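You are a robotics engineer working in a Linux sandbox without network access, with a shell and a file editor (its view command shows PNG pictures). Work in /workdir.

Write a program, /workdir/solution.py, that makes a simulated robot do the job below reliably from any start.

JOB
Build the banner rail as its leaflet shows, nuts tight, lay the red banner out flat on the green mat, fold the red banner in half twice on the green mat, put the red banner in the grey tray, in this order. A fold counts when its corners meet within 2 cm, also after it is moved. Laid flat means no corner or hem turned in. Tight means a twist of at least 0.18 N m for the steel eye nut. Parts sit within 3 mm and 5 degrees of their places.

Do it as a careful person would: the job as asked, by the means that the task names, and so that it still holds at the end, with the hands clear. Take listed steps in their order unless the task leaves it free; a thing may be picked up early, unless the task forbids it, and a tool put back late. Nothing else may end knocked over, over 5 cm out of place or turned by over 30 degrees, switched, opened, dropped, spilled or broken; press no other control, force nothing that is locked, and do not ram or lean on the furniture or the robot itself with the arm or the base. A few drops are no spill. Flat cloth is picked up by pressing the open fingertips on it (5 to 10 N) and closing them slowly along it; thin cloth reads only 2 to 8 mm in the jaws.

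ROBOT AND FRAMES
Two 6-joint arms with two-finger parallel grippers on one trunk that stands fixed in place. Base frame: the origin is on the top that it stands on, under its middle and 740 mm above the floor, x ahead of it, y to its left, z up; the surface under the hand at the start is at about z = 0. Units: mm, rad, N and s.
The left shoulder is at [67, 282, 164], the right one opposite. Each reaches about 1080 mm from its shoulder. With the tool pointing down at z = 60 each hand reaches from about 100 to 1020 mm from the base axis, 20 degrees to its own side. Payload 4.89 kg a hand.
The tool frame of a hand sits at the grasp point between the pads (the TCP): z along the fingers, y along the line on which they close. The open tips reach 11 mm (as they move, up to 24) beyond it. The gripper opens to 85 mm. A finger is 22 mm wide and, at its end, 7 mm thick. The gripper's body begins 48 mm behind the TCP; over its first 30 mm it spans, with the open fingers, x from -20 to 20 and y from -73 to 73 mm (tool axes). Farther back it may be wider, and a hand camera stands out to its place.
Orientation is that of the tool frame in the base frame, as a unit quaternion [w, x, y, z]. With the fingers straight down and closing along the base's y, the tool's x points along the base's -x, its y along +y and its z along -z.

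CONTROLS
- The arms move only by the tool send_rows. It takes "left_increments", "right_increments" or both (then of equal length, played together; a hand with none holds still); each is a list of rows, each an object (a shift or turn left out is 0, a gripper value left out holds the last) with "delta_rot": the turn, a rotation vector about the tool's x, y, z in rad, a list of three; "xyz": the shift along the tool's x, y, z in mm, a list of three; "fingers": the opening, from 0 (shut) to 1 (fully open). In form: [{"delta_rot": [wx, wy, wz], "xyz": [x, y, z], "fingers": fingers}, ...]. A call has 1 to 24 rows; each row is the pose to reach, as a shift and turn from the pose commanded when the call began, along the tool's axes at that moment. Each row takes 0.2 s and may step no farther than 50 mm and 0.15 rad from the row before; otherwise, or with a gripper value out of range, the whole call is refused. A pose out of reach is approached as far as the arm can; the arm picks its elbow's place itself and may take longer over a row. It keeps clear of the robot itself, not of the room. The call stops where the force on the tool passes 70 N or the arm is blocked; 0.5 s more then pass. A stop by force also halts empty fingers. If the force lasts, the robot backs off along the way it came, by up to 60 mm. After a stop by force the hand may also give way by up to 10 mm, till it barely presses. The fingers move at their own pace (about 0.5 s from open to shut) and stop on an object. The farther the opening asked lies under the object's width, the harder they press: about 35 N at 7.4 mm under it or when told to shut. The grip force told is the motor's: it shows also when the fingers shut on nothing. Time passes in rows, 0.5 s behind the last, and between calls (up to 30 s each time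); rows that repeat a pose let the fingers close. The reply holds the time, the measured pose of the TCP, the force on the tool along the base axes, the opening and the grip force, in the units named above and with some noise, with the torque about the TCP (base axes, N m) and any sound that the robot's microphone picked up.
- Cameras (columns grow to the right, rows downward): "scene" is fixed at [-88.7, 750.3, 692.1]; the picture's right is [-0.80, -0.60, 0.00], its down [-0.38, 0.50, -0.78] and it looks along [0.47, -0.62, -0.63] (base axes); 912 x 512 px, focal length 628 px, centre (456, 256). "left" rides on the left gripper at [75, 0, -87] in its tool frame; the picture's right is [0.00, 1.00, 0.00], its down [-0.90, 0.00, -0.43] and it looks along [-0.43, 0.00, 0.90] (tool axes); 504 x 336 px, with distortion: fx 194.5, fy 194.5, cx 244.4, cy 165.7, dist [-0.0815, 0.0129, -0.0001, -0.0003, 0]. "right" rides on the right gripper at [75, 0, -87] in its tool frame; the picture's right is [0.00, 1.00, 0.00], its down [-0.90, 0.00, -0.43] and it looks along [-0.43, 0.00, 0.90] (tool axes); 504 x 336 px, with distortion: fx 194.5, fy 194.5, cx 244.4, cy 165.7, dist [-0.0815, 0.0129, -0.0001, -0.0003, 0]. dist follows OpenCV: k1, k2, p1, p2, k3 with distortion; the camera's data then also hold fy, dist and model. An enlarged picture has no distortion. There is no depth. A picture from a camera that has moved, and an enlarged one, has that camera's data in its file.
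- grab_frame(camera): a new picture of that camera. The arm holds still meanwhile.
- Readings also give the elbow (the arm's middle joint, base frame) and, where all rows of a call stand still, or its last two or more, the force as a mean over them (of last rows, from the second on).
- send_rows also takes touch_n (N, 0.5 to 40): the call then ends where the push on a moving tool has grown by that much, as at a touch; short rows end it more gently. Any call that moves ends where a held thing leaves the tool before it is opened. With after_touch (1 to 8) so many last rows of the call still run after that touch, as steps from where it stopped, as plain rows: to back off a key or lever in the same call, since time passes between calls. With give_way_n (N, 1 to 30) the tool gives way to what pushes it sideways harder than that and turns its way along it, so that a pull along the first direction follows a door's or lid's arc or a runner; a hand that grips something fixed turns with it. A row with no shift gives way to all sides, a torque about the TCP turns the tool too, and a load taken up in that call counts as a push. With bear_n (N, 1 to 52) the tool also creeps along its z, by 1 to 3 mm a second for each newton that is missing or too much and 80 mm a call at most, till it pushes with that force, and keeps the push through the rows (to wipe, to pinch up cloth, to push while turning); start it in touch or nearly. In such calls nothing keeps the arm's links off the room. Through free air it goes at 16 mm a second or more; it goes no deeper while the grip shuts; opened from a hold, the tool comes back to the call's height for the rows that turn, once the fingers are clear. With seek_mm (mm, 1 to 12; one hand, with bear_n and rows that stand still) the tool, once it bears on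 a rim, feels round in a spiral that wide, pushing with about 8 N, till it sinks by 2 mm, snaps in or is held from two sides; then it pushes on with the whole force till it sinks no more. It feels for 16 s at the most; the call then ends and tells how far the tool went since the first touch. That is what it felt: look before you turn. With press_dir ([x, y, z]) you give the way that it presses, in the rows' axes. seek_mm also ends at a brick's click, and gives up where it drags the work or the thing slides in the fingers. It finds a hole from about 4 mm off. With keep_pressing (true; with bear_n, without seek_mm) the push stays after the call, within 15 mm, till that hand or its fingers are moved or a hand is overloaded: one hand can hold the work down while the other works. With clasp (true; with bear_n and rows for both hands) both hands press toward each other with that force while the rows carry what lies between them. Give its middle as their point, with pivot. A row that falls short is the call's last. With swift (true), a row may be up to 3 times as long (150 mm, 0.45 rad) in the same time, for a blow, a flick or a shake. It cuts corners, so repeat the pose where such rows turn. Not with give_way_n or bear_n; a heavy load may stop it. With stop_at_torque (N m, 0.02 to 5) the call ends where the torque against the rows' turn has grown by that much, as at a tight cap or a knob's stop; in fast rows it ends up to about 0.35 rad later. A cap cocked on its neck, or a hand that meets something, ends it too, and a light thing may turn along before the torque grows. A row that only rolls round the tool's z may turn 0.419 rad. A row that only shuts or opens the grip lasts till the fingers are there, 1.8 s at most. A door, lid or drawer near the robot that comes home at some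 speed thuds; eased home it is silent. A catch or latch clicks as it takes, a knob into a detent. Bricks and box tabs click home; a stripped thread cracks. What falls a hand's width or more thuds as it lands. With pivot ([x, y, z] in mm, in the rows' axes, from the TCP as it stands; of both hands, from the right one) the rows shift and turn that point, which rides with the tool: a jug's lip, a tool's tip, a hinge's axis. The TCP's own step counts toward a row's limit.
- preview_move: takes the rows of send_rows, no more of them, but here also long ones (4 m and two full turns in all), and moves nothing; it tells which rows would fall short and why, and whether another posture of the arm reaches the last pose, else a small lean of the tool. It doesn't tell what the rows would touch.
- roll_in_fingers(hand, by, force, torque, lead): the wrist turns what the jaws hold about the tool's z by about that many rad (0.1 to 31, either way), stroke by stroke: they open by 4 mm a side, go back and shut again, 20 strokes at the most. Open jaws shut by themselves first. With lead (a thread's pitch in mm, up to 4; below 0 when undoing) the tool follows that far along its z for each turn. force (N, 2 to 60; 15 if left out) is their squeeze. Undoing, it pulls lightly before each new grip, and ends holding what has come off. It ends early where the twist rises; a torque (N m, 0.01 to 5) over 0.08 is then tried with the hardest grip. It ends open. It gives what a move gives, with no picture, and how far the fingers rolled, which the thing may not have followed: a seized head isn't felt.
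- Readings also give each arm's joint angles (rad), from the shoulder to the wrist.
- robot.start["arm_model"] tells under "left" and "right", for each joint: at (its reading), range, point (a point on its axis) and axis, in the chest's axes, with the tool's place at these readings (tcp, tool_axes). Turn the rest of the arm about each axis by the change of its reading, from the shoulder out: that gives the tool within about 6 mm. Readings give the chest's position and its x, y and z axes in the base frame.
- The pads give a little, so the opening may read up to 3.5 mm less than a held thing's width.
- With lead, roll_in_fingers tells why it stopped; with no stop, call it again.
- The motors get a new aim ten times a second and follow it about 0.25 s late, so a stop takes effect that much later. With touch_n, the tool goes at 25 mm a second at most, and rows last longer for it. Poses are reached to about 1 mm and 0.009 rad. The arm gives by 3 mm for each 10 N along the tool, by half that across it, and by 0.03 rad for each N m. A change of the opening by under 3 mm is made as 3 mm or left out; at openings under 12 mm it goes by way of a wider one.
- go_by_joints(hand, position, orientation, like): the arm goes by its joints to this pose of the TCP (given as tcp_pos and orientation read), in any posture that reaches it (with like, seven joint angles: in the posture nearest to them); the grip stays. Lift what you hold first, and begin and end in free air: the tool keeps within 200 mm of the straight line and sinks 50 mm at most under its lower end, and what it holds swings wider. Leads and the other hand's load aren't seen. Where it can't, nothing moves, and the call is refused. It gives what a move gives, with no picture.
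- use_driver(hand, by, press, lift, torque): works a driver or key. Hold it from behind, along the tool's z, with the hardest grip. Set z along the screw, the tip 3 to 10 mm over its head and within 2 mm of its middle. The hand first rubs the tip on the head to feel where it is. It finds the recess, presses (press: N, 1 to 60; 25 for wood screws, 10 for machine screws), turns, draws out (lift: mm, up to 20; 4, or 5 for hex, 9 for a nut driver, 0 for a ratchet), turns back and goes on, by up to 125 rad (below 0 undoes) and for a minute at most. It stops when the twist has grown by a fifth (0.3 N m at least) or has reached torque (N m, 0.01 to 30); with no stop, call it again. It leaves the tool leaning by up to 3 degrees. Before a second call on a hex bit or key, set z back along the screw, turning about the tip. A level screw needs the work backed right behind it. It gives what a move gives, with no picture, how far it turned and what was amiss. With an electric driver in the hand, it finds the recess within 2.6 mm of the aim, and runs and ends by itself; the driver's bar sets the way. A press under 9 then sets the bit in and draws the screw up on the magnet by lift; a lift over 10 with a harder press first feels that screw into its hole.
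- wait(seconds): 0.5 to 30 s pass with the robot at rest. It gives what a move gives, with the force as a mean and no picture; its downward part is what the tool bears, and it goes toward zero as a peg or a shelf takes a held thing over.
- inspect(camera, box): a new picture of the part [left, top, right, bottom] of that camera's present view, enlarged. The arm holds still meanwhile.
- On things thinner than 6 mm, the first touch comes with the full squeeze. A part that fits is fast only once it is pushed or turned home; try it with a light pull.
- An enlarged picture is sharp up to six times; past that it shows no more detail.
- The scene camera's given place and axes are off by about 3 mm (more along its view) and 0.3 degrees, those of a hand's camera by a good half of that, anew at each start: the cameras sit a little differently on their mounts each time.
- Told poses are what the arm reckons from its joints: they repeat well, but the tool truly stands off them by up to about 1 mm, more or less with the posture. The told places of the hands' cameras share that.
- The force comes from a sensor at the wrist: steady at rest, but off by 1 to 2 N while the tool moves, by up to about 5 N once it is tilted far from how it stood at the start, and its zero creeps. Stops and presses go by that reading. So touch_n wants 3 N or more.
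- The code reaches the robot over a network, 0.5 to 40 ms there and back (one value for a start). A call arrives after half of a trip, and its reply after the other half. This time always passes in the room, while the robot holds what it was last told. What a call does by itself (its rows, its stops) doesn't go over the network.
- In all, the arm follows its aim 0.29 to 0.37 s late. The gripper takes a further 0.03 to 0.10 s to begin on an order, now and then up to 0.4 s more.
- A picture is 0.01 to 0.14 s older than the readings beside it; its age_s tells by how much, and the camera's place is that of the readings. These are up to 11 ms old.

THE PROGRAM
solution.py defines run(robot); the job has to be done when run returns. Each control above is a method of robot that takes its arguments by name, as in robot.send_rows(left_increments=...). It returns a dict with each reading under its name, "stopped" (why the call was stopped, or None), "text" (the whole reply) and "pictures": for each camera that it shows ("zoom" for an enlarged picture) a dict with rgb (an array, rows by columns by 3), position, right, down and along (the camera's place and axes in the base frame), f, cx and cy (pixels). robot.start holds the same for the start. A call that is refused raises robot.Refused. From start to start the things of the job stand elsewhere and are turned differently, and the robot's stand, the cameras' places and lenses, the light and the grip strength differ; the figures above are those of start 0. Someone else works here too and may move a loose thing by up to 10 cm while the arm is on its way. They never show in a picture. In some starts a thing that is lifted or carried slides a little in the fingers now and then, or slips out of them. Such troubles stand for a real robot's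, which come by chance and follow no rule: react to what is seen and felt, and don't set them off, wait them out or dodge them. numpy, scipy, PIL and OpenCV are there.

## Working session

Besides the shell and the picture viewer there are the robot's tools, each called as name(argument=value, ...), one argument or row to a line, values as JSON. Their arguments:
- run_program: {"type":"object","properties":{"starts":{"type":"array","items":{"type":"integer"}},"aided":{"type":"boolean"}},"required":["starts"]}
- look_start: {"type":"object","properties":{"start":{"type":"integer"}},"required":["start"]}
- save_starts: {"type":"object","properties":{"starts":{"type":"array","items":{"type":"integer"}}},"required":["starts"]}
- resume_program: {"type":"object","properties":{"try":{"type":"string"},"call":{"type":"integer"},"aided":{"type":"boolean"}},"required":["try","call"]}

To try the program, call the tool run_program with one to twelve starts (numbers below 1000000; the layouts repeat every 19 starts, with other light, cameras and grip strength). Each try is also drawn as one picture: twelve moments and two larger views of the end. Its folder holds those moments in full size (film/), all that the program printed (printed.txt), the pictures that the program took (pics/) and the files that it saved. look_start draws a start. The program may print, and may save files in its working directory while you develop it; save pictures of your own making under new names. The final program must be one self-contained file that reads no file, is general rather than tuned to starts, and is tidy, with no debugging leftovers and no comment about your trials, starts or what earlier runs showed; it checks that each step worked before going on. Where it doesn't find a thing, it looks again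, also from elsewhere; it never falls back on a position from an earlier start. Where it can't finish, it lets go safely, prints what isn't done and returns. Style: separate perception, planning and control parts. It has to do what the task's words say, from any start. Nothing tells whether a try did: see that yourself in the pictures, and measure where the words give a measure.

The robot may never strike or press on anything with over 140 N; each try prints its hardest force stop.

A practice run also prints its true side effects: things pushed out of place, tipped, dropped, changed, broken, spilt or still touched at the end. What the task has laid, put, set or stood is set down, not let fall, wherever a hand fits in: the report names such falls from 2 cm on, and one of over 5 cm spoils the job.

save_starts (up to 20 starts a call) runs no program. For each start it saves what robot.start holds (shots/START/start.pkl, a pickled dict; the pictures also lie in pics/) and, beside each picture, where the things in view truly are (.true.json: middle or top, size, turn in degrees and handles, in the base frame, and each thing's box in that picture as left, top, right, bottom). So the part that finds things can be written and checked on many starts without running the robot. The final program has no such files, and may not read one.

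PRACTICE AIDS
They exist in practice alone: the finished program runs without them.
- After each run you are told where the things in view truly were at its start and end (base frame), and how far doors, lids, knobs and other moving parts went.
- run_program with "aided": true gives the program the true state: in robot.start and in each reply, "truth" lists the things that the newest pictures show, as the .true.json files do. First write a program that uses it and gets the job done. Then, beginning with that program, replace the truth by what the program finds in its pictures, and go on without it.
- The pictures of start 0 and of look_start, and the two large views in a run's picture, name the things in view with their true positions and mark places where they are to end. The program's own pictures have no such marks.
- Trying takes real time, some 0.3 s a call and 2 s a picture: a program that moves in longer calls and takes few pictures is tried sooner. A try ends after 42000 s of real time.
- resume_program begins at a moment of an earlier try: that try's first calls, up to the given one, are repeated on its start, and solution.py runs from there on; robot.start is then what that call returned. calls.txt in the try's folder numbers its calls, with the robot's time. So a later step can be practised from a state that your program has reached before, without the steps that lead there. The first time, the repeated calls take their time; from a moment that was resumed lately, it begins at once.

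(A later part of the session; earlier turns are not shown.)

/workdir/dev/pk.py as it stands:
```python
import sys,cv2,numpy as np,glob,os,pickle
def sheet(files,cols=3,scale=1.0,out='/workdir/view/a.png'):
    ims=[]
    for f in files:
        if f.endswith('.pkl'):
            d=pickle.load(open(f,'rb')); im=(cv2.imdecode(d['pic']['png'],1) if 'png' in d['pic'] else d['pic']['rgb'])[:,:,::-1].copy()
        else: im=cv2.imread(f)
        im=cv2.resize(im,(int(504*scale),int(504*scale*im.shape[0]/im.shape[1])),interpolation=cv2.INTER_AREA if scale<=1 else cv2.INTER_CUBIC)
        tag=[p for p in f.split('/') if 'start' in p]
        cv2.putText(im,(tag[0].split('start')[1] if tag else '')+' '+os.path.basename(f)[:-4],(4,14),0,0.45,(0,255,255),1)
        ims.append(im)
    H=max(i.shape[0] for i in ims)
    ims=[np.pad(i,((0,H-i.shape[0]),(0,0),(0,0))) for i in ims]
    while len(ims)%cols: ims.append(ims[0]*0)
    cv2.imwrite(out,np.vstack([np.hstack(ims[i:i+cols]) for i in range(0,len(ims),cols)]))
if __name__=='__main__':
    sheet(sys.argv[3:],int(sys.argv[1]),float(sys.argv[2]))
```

View /workdir/view/a.png

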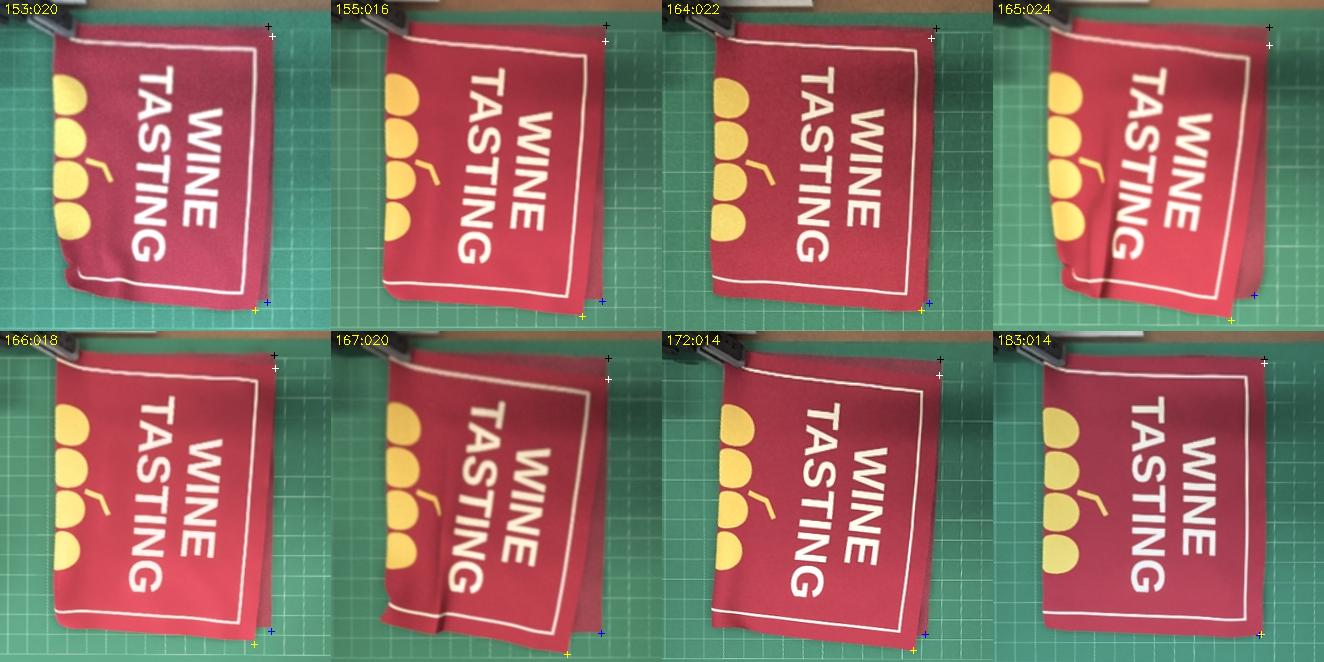

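```bash
cd /workdir; for s in 167 155 183; do echo "== $s"; awk '/= FLAT/{f=1} f{print} /pic .*find_flap/{if(f)exit}' runs/038_start$s/log.txt | cut -c1-190; done; echo; awk '/= FLAT/{f=1} f{print} /survey/{if(f)exit}' $(ls -d runs/037_start*| sed -n 2p)/log.txt | cut -c1-190
```

```text
== 167
   = FLAT
   = pinch [l (504.0,-55.0) in-90 yaw0.01] [r (273.7,-56.9) in90 yaw0.01]
73 107.6 come_over<come_down  l(513.7,-54.2,100.0) F(0.0,0.3,-0.4) T0.01 j0.59 w49.9 r(263.2,-57.0,98.5) F(0.0,-0.6,0.5) T0.01 j0.76 w49.9 
   C v (508,161,5) (235,161,5) (234,-273,4) (512,-271,4) open 1.0 top 11.0
74   pic 019_expect_unmoved
75 108.9 come_down<pinch  l(507.0,-54.2,30.6) F(0.1,0.2,0.1) T0.03 j0.60 w49.9 r(270.5,-56.7,29.5) F(0.0,-0.8,0.2) T0.03 j0.74 w49.9 
   C v (508,161,5) (235,161,5) (234,-273,4) (512,-271,4) open 1.0 top 11.0
76 113.2 press<pinch bear_n=7 l(507.6,-54.7,28.7) F(-0.3,1.0,7.2) T0.01 j0.59 w2.3 r(270.5,-56.2,29.6) F(-0.2,-1.2,7.5) T0.04 j0.75 w3.1 
   C v (511,141,5) (236,141,6) (232,-249,4) (511,-251,4) open 0.93 top 26.0
77 114.5 rise<pinch  l(508.0,-54.8,53.7) F(-0.5,-0.1,-0.1) T0.00 j0.59 w2.3 r(269.6,-56.3,55.7) F(0.2,-1.0,-0.7) T0.02 j0.76 w2.7 
   C v (509,138,5) (237,139,6) (221,-234,4) (498,-247,4) open 0.87 top 52.0
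   C pinched True (509,138,5) (237,139,6) (221,-234,4) (498,-247,4) open 0.87 top 52.0
78 117.5 carry<first_fold  l(474.2,-248.0,246.5) F(0.1,-0.6,-0.5) T-0.02 j0.76 w2.3 r(238.2,-248.4,247.3) F(0.3,-1.0,-0.2) T0.01 j0.51 w2.3 
   C v (476,-248,23) (210,-229,24) (180,-244,65) (453,-269,26) open 0.1 top 243.0
79 121.0 carry<first_fold  l(524.0,33.9,31.9) F(0.5,-1.0,-0.7) T-0.05 j0.21 w2.3 r(288.5,33.5,32.0) F(0.3,-1.7,0.3) T0.02 j1.08 w2.7 
   C v (523,-180,4) (248,-173,4) (226,-139,4) (501,-180,7) open 0.5 top 28.0
80 123.1 carry<first_fold  r(288.8,10.6,36.1) F(0.3,0.2,0.3) T0.00 j0.74 w2.3 
   C v (522,-179,4) (247,-172,4) (226,-138,4) (501,-179,7) open 0.49 top 33.0
   C laid (522,-179,4) (247,-172,4) (226,-138,4) (501,-179,7) open 0.49 top 33.0
81 124.9 back_off<first_fold  r(284.0,-7.0,122.0) F(-0.3,0.3,-0.4) T-0.01 j0.71 w37.4 
   C v (522,-179,4) (247,-172,4) (226,-138,4) (501,-179,7) open 0.51 top 35.0
82 126.4 find_flap<fold  r(393.2,-149.6,294.2) F(-0.1,0.1,-0.8) T0.00 j0.36 w85.0 
   C v (522,-179,4) (247,-172,4) (226,-138,4) (501,-179,7) open 0.51 top 34.0
83   pic 020_find_flap
== 155
   = FLAT
   = pinch [l (468.2,-100.7) in-89 yaw0.01] [r (239.9,-104.1) in91 yaw0.01]
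60 89.9 come_over<come_down  l(477.5,-100.6,100.3) F(-0.2,0.5,1.0) T0.03 j0.68 w49.9 r(229.9,-104.1,101.4) F(0.3,0.4,0.6) T-0.02 j0.72 w49.9 
   C v (476,116,8) (201,115,5) (201,-322,4) (475,-316,4) open 0.99 top 10.0
61   pic 015_expect_unmoved
62 91.1 come_down<pinch  l(470.6,-101.0,31.4) F(0.4,-0.2,0.6) T0.01 j0.68 w49.9 r(237.1,-104.1,30.7) F(-0.1,0.3,0.7) T-0.01 j0.71 w49.9 
   C v (476,116,8) (201,115,5) (201,-322,4) (475,-316,4) open 0.99 top 10.0
63 95.1 press<pinch bear_n=7 l(470.4,-100.7,29.4) F(-0.3,1.1,7.0) T0.01 j0.69 w2.4 r(238.0,-104.2,29.6) F(-0.2,0.1,7.2) T0.00 j0.70 w2.9 
   C v (477,95,8) (201,92,5) (186,-279,4) (461,-297,4) open 0.88 top 22.0
64 96.3 rise<pinch  l(470.1,-100.0,54.0) F(0.6,0.3,-0.1) T0.01 j0.69 w2.4 r(237.6,-104.5,54.9) F(0.6,0.3,0.2) T-0.02 j0.70 w2.9 
   C v (475,93,8) (200,91,5) (186,-279,4) (461,-295,4) open 0.88 top 47.0
   C pinched True (475,93,8) (200,91,5) (186,-279,4) (461,-295,4) open 0.88 top 47.0
65 99.1 carry<first_fold  l(421.9,-248.0,245.9) F(-0.2,1.6,1.1) T0.01 j0.81 w2.4 r(189.2,-246.6,247.3) F(1.1,1.0,0.6) T-0.08 j0.66 w2.4 
   C v (421,-249,21) (152,-270,24) (133,-277,50) (406,-271,25) open 0.1 top 239.0
66 102.5 carry<first_fold  l(471.8,34.3,31.5) F(-0.1,1.1,1.5) T0.00 j0.24 w2.4 r(239.1,33.8,31.9) F(1.5,1.2,0.4) T-0.15 j1.16 w2.4 
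   C v (476,-181,4) (200,-178,4) (185,-159,4) (461,-180,6) open 0.5 top 25.0
67 104.1 carry<first_fold  r(239.2,17.9,37.4) F(-0.1,0.5,0.3) T-0.01 j0.91 w2.4 
   C v (476,-181,4) (200,-177,4) (184,-157,4) (460,-180,6) open 0.49 top 27.0
   C laid (476,-181,4) (200,-177,4) (184,-157,4) (460,-180,6) open 0.49 top 27.0
68 105.9 back_off<first_fold  r(234.7,12.9,126.7) F(-0.2,0.4,0.0) T-0.01 j0.91 w38.4 
   C v (476,-181,4) (200,-177,4) (185,-157,4) (460,-180,6) open 0.51 top 25.0
69 107.3 find_flap<fold  r(340.5,-149.8,294.5) F(-0.1,-0.2,-0.1) T0.00 j0.41 w84.7 
   C v (476,-181,4) (200,-177,4) (185,-157,4) (460,-180,6) open 0.51 top 25.0
70   pic 016_find_flap
== 183
   = FLAT
   = pinch [l (526.0,-97.2) in-89 yaw0.01] [r (294.7,-99.7) in91 yaw0.01]
52 83.3 come_over<come_down  l(535.8,-96.3,100.7) F(0.2,-0.2,-0.1) T0.00 j0.62 w49.9 r(285.0,-98.9,101.1) F(0.6,0.3,-0.1) T0.00 j0.63 w49.9 
   C v (527,118,4) (256,112,4) (256,-313,4) (520,-315,4) open 0.99 top 13.0
53   pic 013_expect_unmoved
54 84.7 come_down<pinch  l(529.1,-96.4,30.0) F(0.5,-0.4,0.1) T0.00 j0.62 w49.9 r(291.8,-99.2,31.3) F(0.0,0.1,0.0) T0.00 j0.62 w49.9 
   C v (527,118,4) (256,112,4) (256,-313,4) (520,-315,4) open 0.99 top 13.0
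55 90.6 press<pinch bear_n=7 l(529.0,-97.2,29.1) F(0.1,-0.5,7.0) T-0.02 j0.63 w2.5 r(291.7,-98.9,30.2) F(-0.8,-0.3,7.3) T-0.03 j0.63 w1.9 
   C v (536,97,4) (259,96,4) (260,-298,4) (532,-294,4) open 0.9 top 23.0
56 91.8 rise<pinch  l(529.2,-96.7,52.7) F(-0.5,0.4,-0.6) T0.00 j0.63 w2.5 r(290.9,-98.7,56.0) F(-0.1,0.2,-0.4) T-0.02 j0.63 w1.9 
   C v (535,97,4) (259,96,4) (258,-292,4) (529,-290,4) open 0.9 top 48.0
   C pinched True (535,97,4) (259,96,4) (258,-292,4) (529,-290,4) open 0.9 top 48.0
57 94.7 carry<first_fold  l(472.1,-248.9,245.6) F(-0.6,0.6,-0.7) T0.01 j0.77 w2.5 r(236.6,-248.0,247.5) F(0.2,0.9,-0.1) T-0.03 j0.52 w1.9 
   C v (476,-256,21) (205,-256,23) (200,-276,28) (471,-280,27) open 0.1 top 240.0
58 98.2 carry<first_fold  l(522.8,33.4,31.3) F(-2.0,-1.2,-1.2) T0.12 j0.21 w2.5 r(285.7,34.0,32.3) F(-0.1,0.1,0.3) T0.02 j1.08 w1.9 
   C v (526,-181,4) (250,-176,4) (251,-179,5) (523,-181,6) open 0.5 top 26.0
59 100.2 carry<first_fold  r(285.9,10.8,36.5) F(1.1,0.5,0.8) T0.04 j0.74 w1.9 
   C v (526,-181,4) (250,-175,4) (251,-178,5) (522,-181,6) open 0.48 top 30.0
   C laid (526,-181,4) (250,-175,4) (251,-178,5) (522,-181,6) open 0.48 top 30.0
60 102.1 back_off<first_fold  r(281.3,-7.1,122.0) F(0.8,0.3,-0.4) T0.03 j0.71 w38.1 
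   C v (526,-181,4) (250,-176,4) (251,-178,5) (522,-181,6) open 0.49 top 26.0
61 103.5 find_flap<fold  r(391.6,-150.6,294.1) F(0.2,0.2,-0.4) T-0.01 j0.36 w85.2 
   C v (526,-181,4) (250,-176,4) (251,-178,5) (522,-181,6) open 0.49 top 26.0
62   pic 014_find_flap

   = FLAT
   = pinch [l (516.2,-50.0) in-89 yaw0.02] [r (263.0,-55.0) in91 yaw0.02]
92 142.0 come_over<come_down  l(525.5,-50.1,101.3) F(0.2,0.4,0.2) T0.02 j0.59 w50.1 r(253.2,-55.1,100.5) F(-0.3,-0.3,-0.5) T-0.01 j0.77 w50.1 
   C v (251,-271,5) (526,-264,4) (521,168,4) (248,165,4) open 0.99 top 10.0
93   pic 022_expect_unmoved
94 143.2 come_down<pinch  l(518.6,-50.0,30.9) F(0.1,0.1,0.2) T0.02 j0.59 w50.1 r(260.6,-54.6,30.6) F(-0.4,-0.6,-0.3) T0.00 j0.76 w50.1 
   C v (251,-271,5) (526,-264,4) (521,168,4) (248,165,4) open 0.99 top 10.0
95 146.8 press<pinch bear_n=7 l(518.9,-49.8,29.4) F(0.1,1.1,7.0) T0.03 j0.59 w2.4 r(260.8,-54.5,29.0) F(-0.8,-0.8,7.4) T0.03 j0.76 w2.4 
   C v (249,-249,4) (524,-245,4) (524,147,4) (249,144,4) open 0.89 top 26.0
96 148.0 rise<pinch  l(518.0,-49.5,53.9) F(0.2,0.4,-0.1) T0.01 j0.59 w2.4 r(260.8,-55.1,54.4) F(0.2,-0.1,-1.1) T-0.05 j0.76 w2.4 
   C v (250,-249,4) (524,-244,4) (523,146,4) (249,141,4) open 0.89 top 47.0
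   C pinched True (250,-249,4) (524,-244,4) (523,146,4) (249,141,4) open 0.89 top 47.0
97 151.0 carry<drape  l(477.2,-206.9,246.4) F(0.1,0.1,-0.6) T-0.03 j0.71 w2.4 r(218.5,-208.8,247.2) F(-0.3,0.2,-0.3) T0.01 j0.68 w2.4 
   C v (206,-220,26) (480,-209,29) (482,-190,23) (212,-219,23) open 0.08 top 241.0
98 154.4 carry<drape  l(526.3,75.1,30.9) F(-0.3,0.2,0.3) T-0.04 j0.12 w2.4 r(268.9,73.9,31.5) F(-0.4,0.7,-0.1) T0.03 j1.14 w2.4 
   C v (257,-141,7) (532,-137,5) (531,-139,4) (254,-136,4) open 0.51 top 26.0
   C laid (257,-141,7) (532,-137,5) (531,-139,4) (254,-136,4) open 0.51 top 26.0
99 156.4 draw_off<drape  l(525.7,109.7,97.6) F(0.1,-0.5,-0.4) T-0.12 j0.04 w38.1 r(268.2,108.2,96.9) F(-0.1,0.3,-0.1) T0.01 j1.16 w38.1 
   C v (257,-141,7) (532,-138,5) (531,-139,4) (254,-136,4) open 0.51 top 15.0
100 158.4 look_over<survey  l(400.7,340.8,279.3) F(0.5,0.1,-0.4) T-0.01 j-0.17 w44.1 r(314.0,-289.5,254.9) F(0.1,0.1,-0.4) T-0.01 j-0.02 w44.1 
```

```bash
cd /workdir; for s in 183 186; do echo "== $s"; awk '/= FOLD2/{f=1} f{print} /= END/{if(f)exit}' runs/038_start$s/log.txt | grep -v "C laid" | cut -c1-175; done; R=runs/038_start183; python dev/pk.py 4 0.66 $R/x_064_ear_left.png $R/x_064_ear_right.png $R/x_065_clamped_right.png $R/x_067_laid_right.png $R/x_067_laid_left.png $R/x_069_folded_left.png $R/015_survey.pkl $R/017_expect_unmoved.pkl $R/x_079_stowpinch_right.png $R/018_stow.pkl $R/x_083_laid_right.png $R/019_survey.pkl
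```

```text
== 183
   = FOLD2
63 106.3 second_fold<fold  r(551.4,-182.2,106.4) F(1.6,-0.2,0.4) T0.08 j-2.55 w85.2 
   C v (526,-181,4) (250,-176,4) (251,-178,5) (522,-181,6) open 0.49 top 26.0
64 108.9 carry<second_fold  l(411.7,-64.0,162.4) F(-1.0,-3.0,-0.4) T0.27 j-0.07 w2.5 
   C v (530,-171,8) (253,-175,4) (255,-178,5) (525,-169,11) open 0.34 top 161.0
65 113.7 clamp<second_fold  r(511.8,-142.6,49.8) F(1.6,-0.3,-0.1) T0.07 j-2.48 w2.5 
   C v (530,-171,8) (253,-175,4) (255,-178,5) (525,-169,10) open 0.34 top 161.0
66 116.2 carry<second_fold  l(388.2,34.2,152.8) F(-0.8,-2.8,-1.6) T0.05 j-1.31 w2.5 r(388.2,-125.3,149.6) F(0.1,0.6,-0.3) T0.04 j-1.15 w2.5 
   C v (388,-181,138) (255,-175,4) (257,-177,5) (387,-176,138) open 0.28 top 153.0
67 119.3 carry<second_fold  l(256.4,31.2,37.7) F(-0.1,-3.4,1.4) T0.12 j-2.59 w2.5 r(258.9,-124.7,34.5) F(0.8,3.1,1.3) T-0.04 j-0.77 w2.8 
   C v (257,-180,22) (255,-175,4) (255,-177,6) (254,-173,17) open 0.26 top 31.0
68 121.4 draw_off<second_fold  r(227.1,-125.3,108.9) F(0.2,0.7,-0.4) T-0.04 j-0.68 w38.4 
   C v (253,-178,9) (251,-173,4) (249,-172,5) (247,-170,7) open 0.27 top 30.0
69 123.3 back_off<second_fold  l(256.4,57.3,118.7) F(-1.2,-1.5,-1.6) T0.04 j-2.68 w38.4 
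   C v (253,-178,9) (251,-173,4) (249,-172,6) (247,-170,7) open 0.27 top 23.0
70 126.4 look_over<survey  l(400.3,290.1,279.8) F(-0.3,-0.6,0.1) T-0.01 j-0.01 w44.3 r(312.5,-339.2,254.3) F(0.5,0.4,-0.2) T-0.02 j-0.19 w44.3 
71 128.7 look_over<survey  l(400.3,289.8,279.7) F(-0.1,-0.3,-0.4) T-0.02 j-0.01 w44.3 r(350.8,-150.9,370.1) F(0.3,0.2,-0.2) T-0.01 j0.40 w44.3 
72   pic 015_survey
   C survey (253,-178,9) (251,-173,4) (249,-172,6) (247,-170,7) open 0.27 top 23.0
   = STEP survey area 0.27/S10
   = sheet sides (223.6,140.8,220.6,143.4) gaps (2.1,1.7,4.7,3.3) dents (2.1,1.8,2.7,1.3) skew 5 (387.3,50.4) (246.7,43.8) (248.6,-176.8) (392.0,-173.2)
   = STOW
73 131.6 look_over<find_tray  l(401.0,290.0,279.7) F(-0.4,-0.7,-0.2) T0.01 j-0.01 w44.3 r(440.1,-581.4,340.8) F(0.5,0.3,-0.5) T0.00 j-0.73 w44.3 
74   pic 016_find_tray
   = pinch [r (283.8,36.5) in-90 yaw3.15]
75 134.7 come_over<come_down  l(400.8,290.1,279.6) F(-0.4,-0.9,-0.4) T0.00 j-0.01 w52.4 r(283.1,36.7,98.8) F(0.5,-0.3,0.2) T0.00 j-2.30 w52.4 
   C v (253,-178,9) (251,-173,4) (249,-172,6) (247,-170,7) open 0.27 top 23.0
76   pic 017_expect_unmoved
77 135.8 come_down<pinch  r(283.2,37.1,44.6) F(0.5,0.2,0.3) T0.00 j-2.30 w52.4 
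   C v (253,-178,9) (251,-173,4) (249,-172,6) (247,-170,7) open 0.27 top 23.0
78 139.5 press<pinch bear_n=7 r(284.8,11.8,31.1) F(0.9,2.2,7.6) T-0.02 j-2.34 w3.1 
   C v (253,-179,9) (250,-174,4) (249,-173,5) (246,-171,6) open 0.26 top 26.0
79 140.7 rise<pinch  r(284.0,11.5,55.2) F(0.3,0.4,-0.4) T-0.02 j-2.33 w2.5 
   C v (253,-181,9) (250,-176,4) (249,-175,6) (246,-173,6) open 0.26 top 48.0
   C pinched True (253,-181,9) (250,-176,4) (249,-175,6) (246,-173,6) open 0.26 top 48.0
80 143.9 carry<stow  r(285.5,-158.5,284.2) F(0.8,0.5,-0.6) T-0.01 j-2.69 w2.5 
   C v (233,-187,66) (277,-164,4) (273,-166,6) (251,-154,62) open 0.11 top 277.0
81 146.9 stow<step  r(339.5,-554.3,283.9) F(0.7,0.5,-0.5) T0.02 j-2.51 w2.5 
   C v (311,-505,65) (344,-546,5) (334,-542,7) (321,-504,65) open 0.12 top 277.0
82   pic 018_stow
83 152.8 carry<stow  r(497.9,-539.8,40.9) F(0.6,-0.1,0.1) T-0.02 j-2.12 w2.5 
   C v (303,-501,5) (355,-578,5) (354,-567,6) (319,-513,9) open 0.21 top 59.0
84 155.1 draw_off<stow  r(517.7,-536.9,113.3) F(0.7,0.3,-0.7) T-0.02 j-2.09 w38.4 
   C v (302,-501,5) (355,-578,5) (354,-567,6) (319,-513,9) open 0.22 top 60.0
85 157.1 look_over<survey  l(400.9,290.0,279.6) F(-0.4,-0.6,0.0) T0.01 j-0.01 w44.3 r(448.8,-583.8,300.5) F(0.6,0.2,-0.2) T-0.01 j-0.72 w44.3 
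86   pic 019_survey
   C tray (302,-501,5) (355,-578,5) (354,-567,6) (319,-513,9) open 0.22 top 60.0
   = END/S93
== 186
   = FOLD2
83 132.5 second_fold<fold  r(547.6,-183.5,117.0) F(1.4,1.9,0.8) T0.24 j-2.54 w85.1 
   C v (528,-178,4) (255,-176,4) (247,-172,6) (522,-179,5) open 0.49 top 27.0
84 135.1 carry<second_fold  l(412.5,-60.4,171.2) F(0.7,0.0,-1.1) T-0.06 j-0.10 w2.3 
   C v (537,-161,15) (264,-172,4) (257,-168,6) (530,-161,14) open 0.32 top 173.0
85 139.3 clamp<second_fold  r(508.1,-143.6,59.8) F(1.3,2.4,0.5) T0.27 j-2.47 w2.3 
   C v (536,-162,14) (264,-172,4) (257,-168,6) (526,-160,15) open 0.32 top 172.0
86 141.9 carry<second_fold  l(391.5,36.3,151.2) F(1.3,-0.3,0.1) T-0.19 j-1.36 w2.3 r(389.0,-121.3,148.3) F(-0.4,-0.8,0.3) T0.04 j-1.12 w2.3 
   C v (397,-176,139) (264,-172,4) (257,-168,6) (393,-171,136) open 0.27 top 155.0
87 144.9 carry<second_fold  l(262.1,35.5,37.3) F(1.3,-2.5,2.9) T-0.02 j-2.64 w2.7 r(259.9,-118.6,35.6) F(-1.6,2.9,1.5) T0.02 j-0.74 w2.7 
   C v (266,-172,36) (262,-172,4) (254,-168,8) (263,-166,26) open 0.25 top 36.0
88 147.1 draw_off<second_fold  r(228.0,-118.3,109.8) F(-1.8,-0.8,-1.1) T0.07 j-0.65 w37.6 
   C v (254,-172,21) (261,-170,4) (254,-166,7) (252,-162,18) open 0.26 top 30.0
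89 148.9 back_off<second_fold  l(262.4,62.0,119.7) F(0.9,0.0,0.1) T-0.11 j-2.73 w38.4 
   C v (254,-172,21) (261,-170,4) (254,-166,7) (252,-162,18) open 0.26 top 25.0
90 151.9 look_over<survey  l(404.6,342.2,280.3) F(-0.3,-0.3,-0.1) T-0.01 j-0.17 w44.5 r(314.2,-287.9,254.6) F(-0.9,-0.1,-0.2) T-0.01 j-0.00 w44.8 
91 153.5 look_over<survey  l(404.4,342.3,279.9) F(-0.3,-0.3,-0.3) T-0.01 j-0.17 w44.5 r(353.9,-97.2,369.7) F(-0.9,-0.5,0.0) T-0.01 j0.52 w44.8 
92   pic 019_survey
   C survey (254,-172,21) (261,-170,4) (254,-166,7) (252,-162,18) open 0.26 top 25.0
   = STEP survey area 0.27/S18
   = sheet sides (225.0,141.7,217.9,144.2) gaps (2.1,2.7,4.0,1.9) dents (2.2,1.8,1.5,1.5) skew 4 (391.1,53.5) (249.6,46.4) (249.7,-171.5) (393.9,-171.5)
   = STOW
93 155.7 look_over<find_tray  l(404.4,341.8,279.9) F(0.0,-0.5,-0.3) T-0.02 j-0.16 w44.5 r(504.0,-518.5,340.3) F(-0.1,0.3,0.4) T-0.02 j-0.52 w44.8 
94   pic 020_find_tray
   = pinch [r (286.6,41.5) in-90 yaw3.14]
95 158.8 come_over<come_down  l(404.3,341.9,279.9) F(0.1,-0.6,-0.3) T-0.01 j-0.16 w52.4 r(285.2,40.7,97.8) F(-1.0,-0.2,0.3) T0.01 j-2.29 w52.4 
   C v (254,-172,21) (261,-170,4) (254,-166,7) (252,-162,18) open 0.26 top 25.0
96   pic 021_expect_unmoved
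97 159.9 come_down<pinch  r(286.5,41.3,44.2) F(-1.6,0.1,0.4) T-0.01 j-2.29 w52.4 
   C v (254,-172,21) (261,-170,4) (254,-166,7) (252,-162,18) open 0.26 top 25.0
98 163.5 press<pinch bear_n=7 r(286.9,16.4,31.2) F(0.1,2.2,8.3) T-0.01 j-2.33 w6.5 
   C v (256,-173,21) (263,-172,4) (256,-169,7) (254,-164,18) open 0.25 top 27.0
99 165.3 rise<pinch  r(286.8,16.2,56.1) F(-0.8,-0.6,-0.3) T0.01 j-2.33 w1.9 
   C v (258,-177,21) (264,-176,4) (257,-172,7) (255,-168,18) open 0.25 top 50.0
   C pinched True (258,-177,21) (264,-176,4) (257,-172,7) (255,-168,18) open 0.25 top 50.0
100 168.4 carry<stow  r(286.4,-154.1,284.3) F(-0.7,-0.1,-0.4) T-0.01 j-2.67 w1.9 
   C v (221,-150,70) (305,-162,4) (298,-152,7) (249,-124,68) open 0.12 top 278.0
101 171.3 stow<step  r(401.2,-505.3,283.3) F(-0.4,0.3,0.3) T0.03 j-2.36 w2.3 
   C v (359,-471,68) (386,-534,5) (396,-527,7) (407,-480,64) open 0.13 top 277.0
102   pic 022_stow
103 177.1 carry<stow  r(557.5,-470.8,40.0) F(-0.5,-0.2,1.0) T-0.03 j-2.05 w2.3 
   C v (352,-442,5) (408,-535,5) (418,-528,5) (374,-492,5) open 0.24 top 63.0
104 180.5 draw_off<stow  r(577.5,-466.8,111.9) F(-0.7,-0.3,0.7) T-0.03 j-2.03 w38.4 
   C v (352,-442,5) (408,-535,5) (418,-528,5) (374,-492,5) open 0.25 top 62.0
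105 182.7 look_over<survey  l(403.6,341.9,279.8) F(-0.1,-0.5,0.1) T-0.01 j-0.16 w44.5 r(514.3,-526.5,299.5) F(-1.0,-0.5,-0.3) T-0.01 j-0.52 w44.5 
106   pic 023_survey
   C tray (352,-442,5) (408,-535,5) (418,-528,5) (374,-492,5) open 0.25 top 62.0
   = END/S109
```

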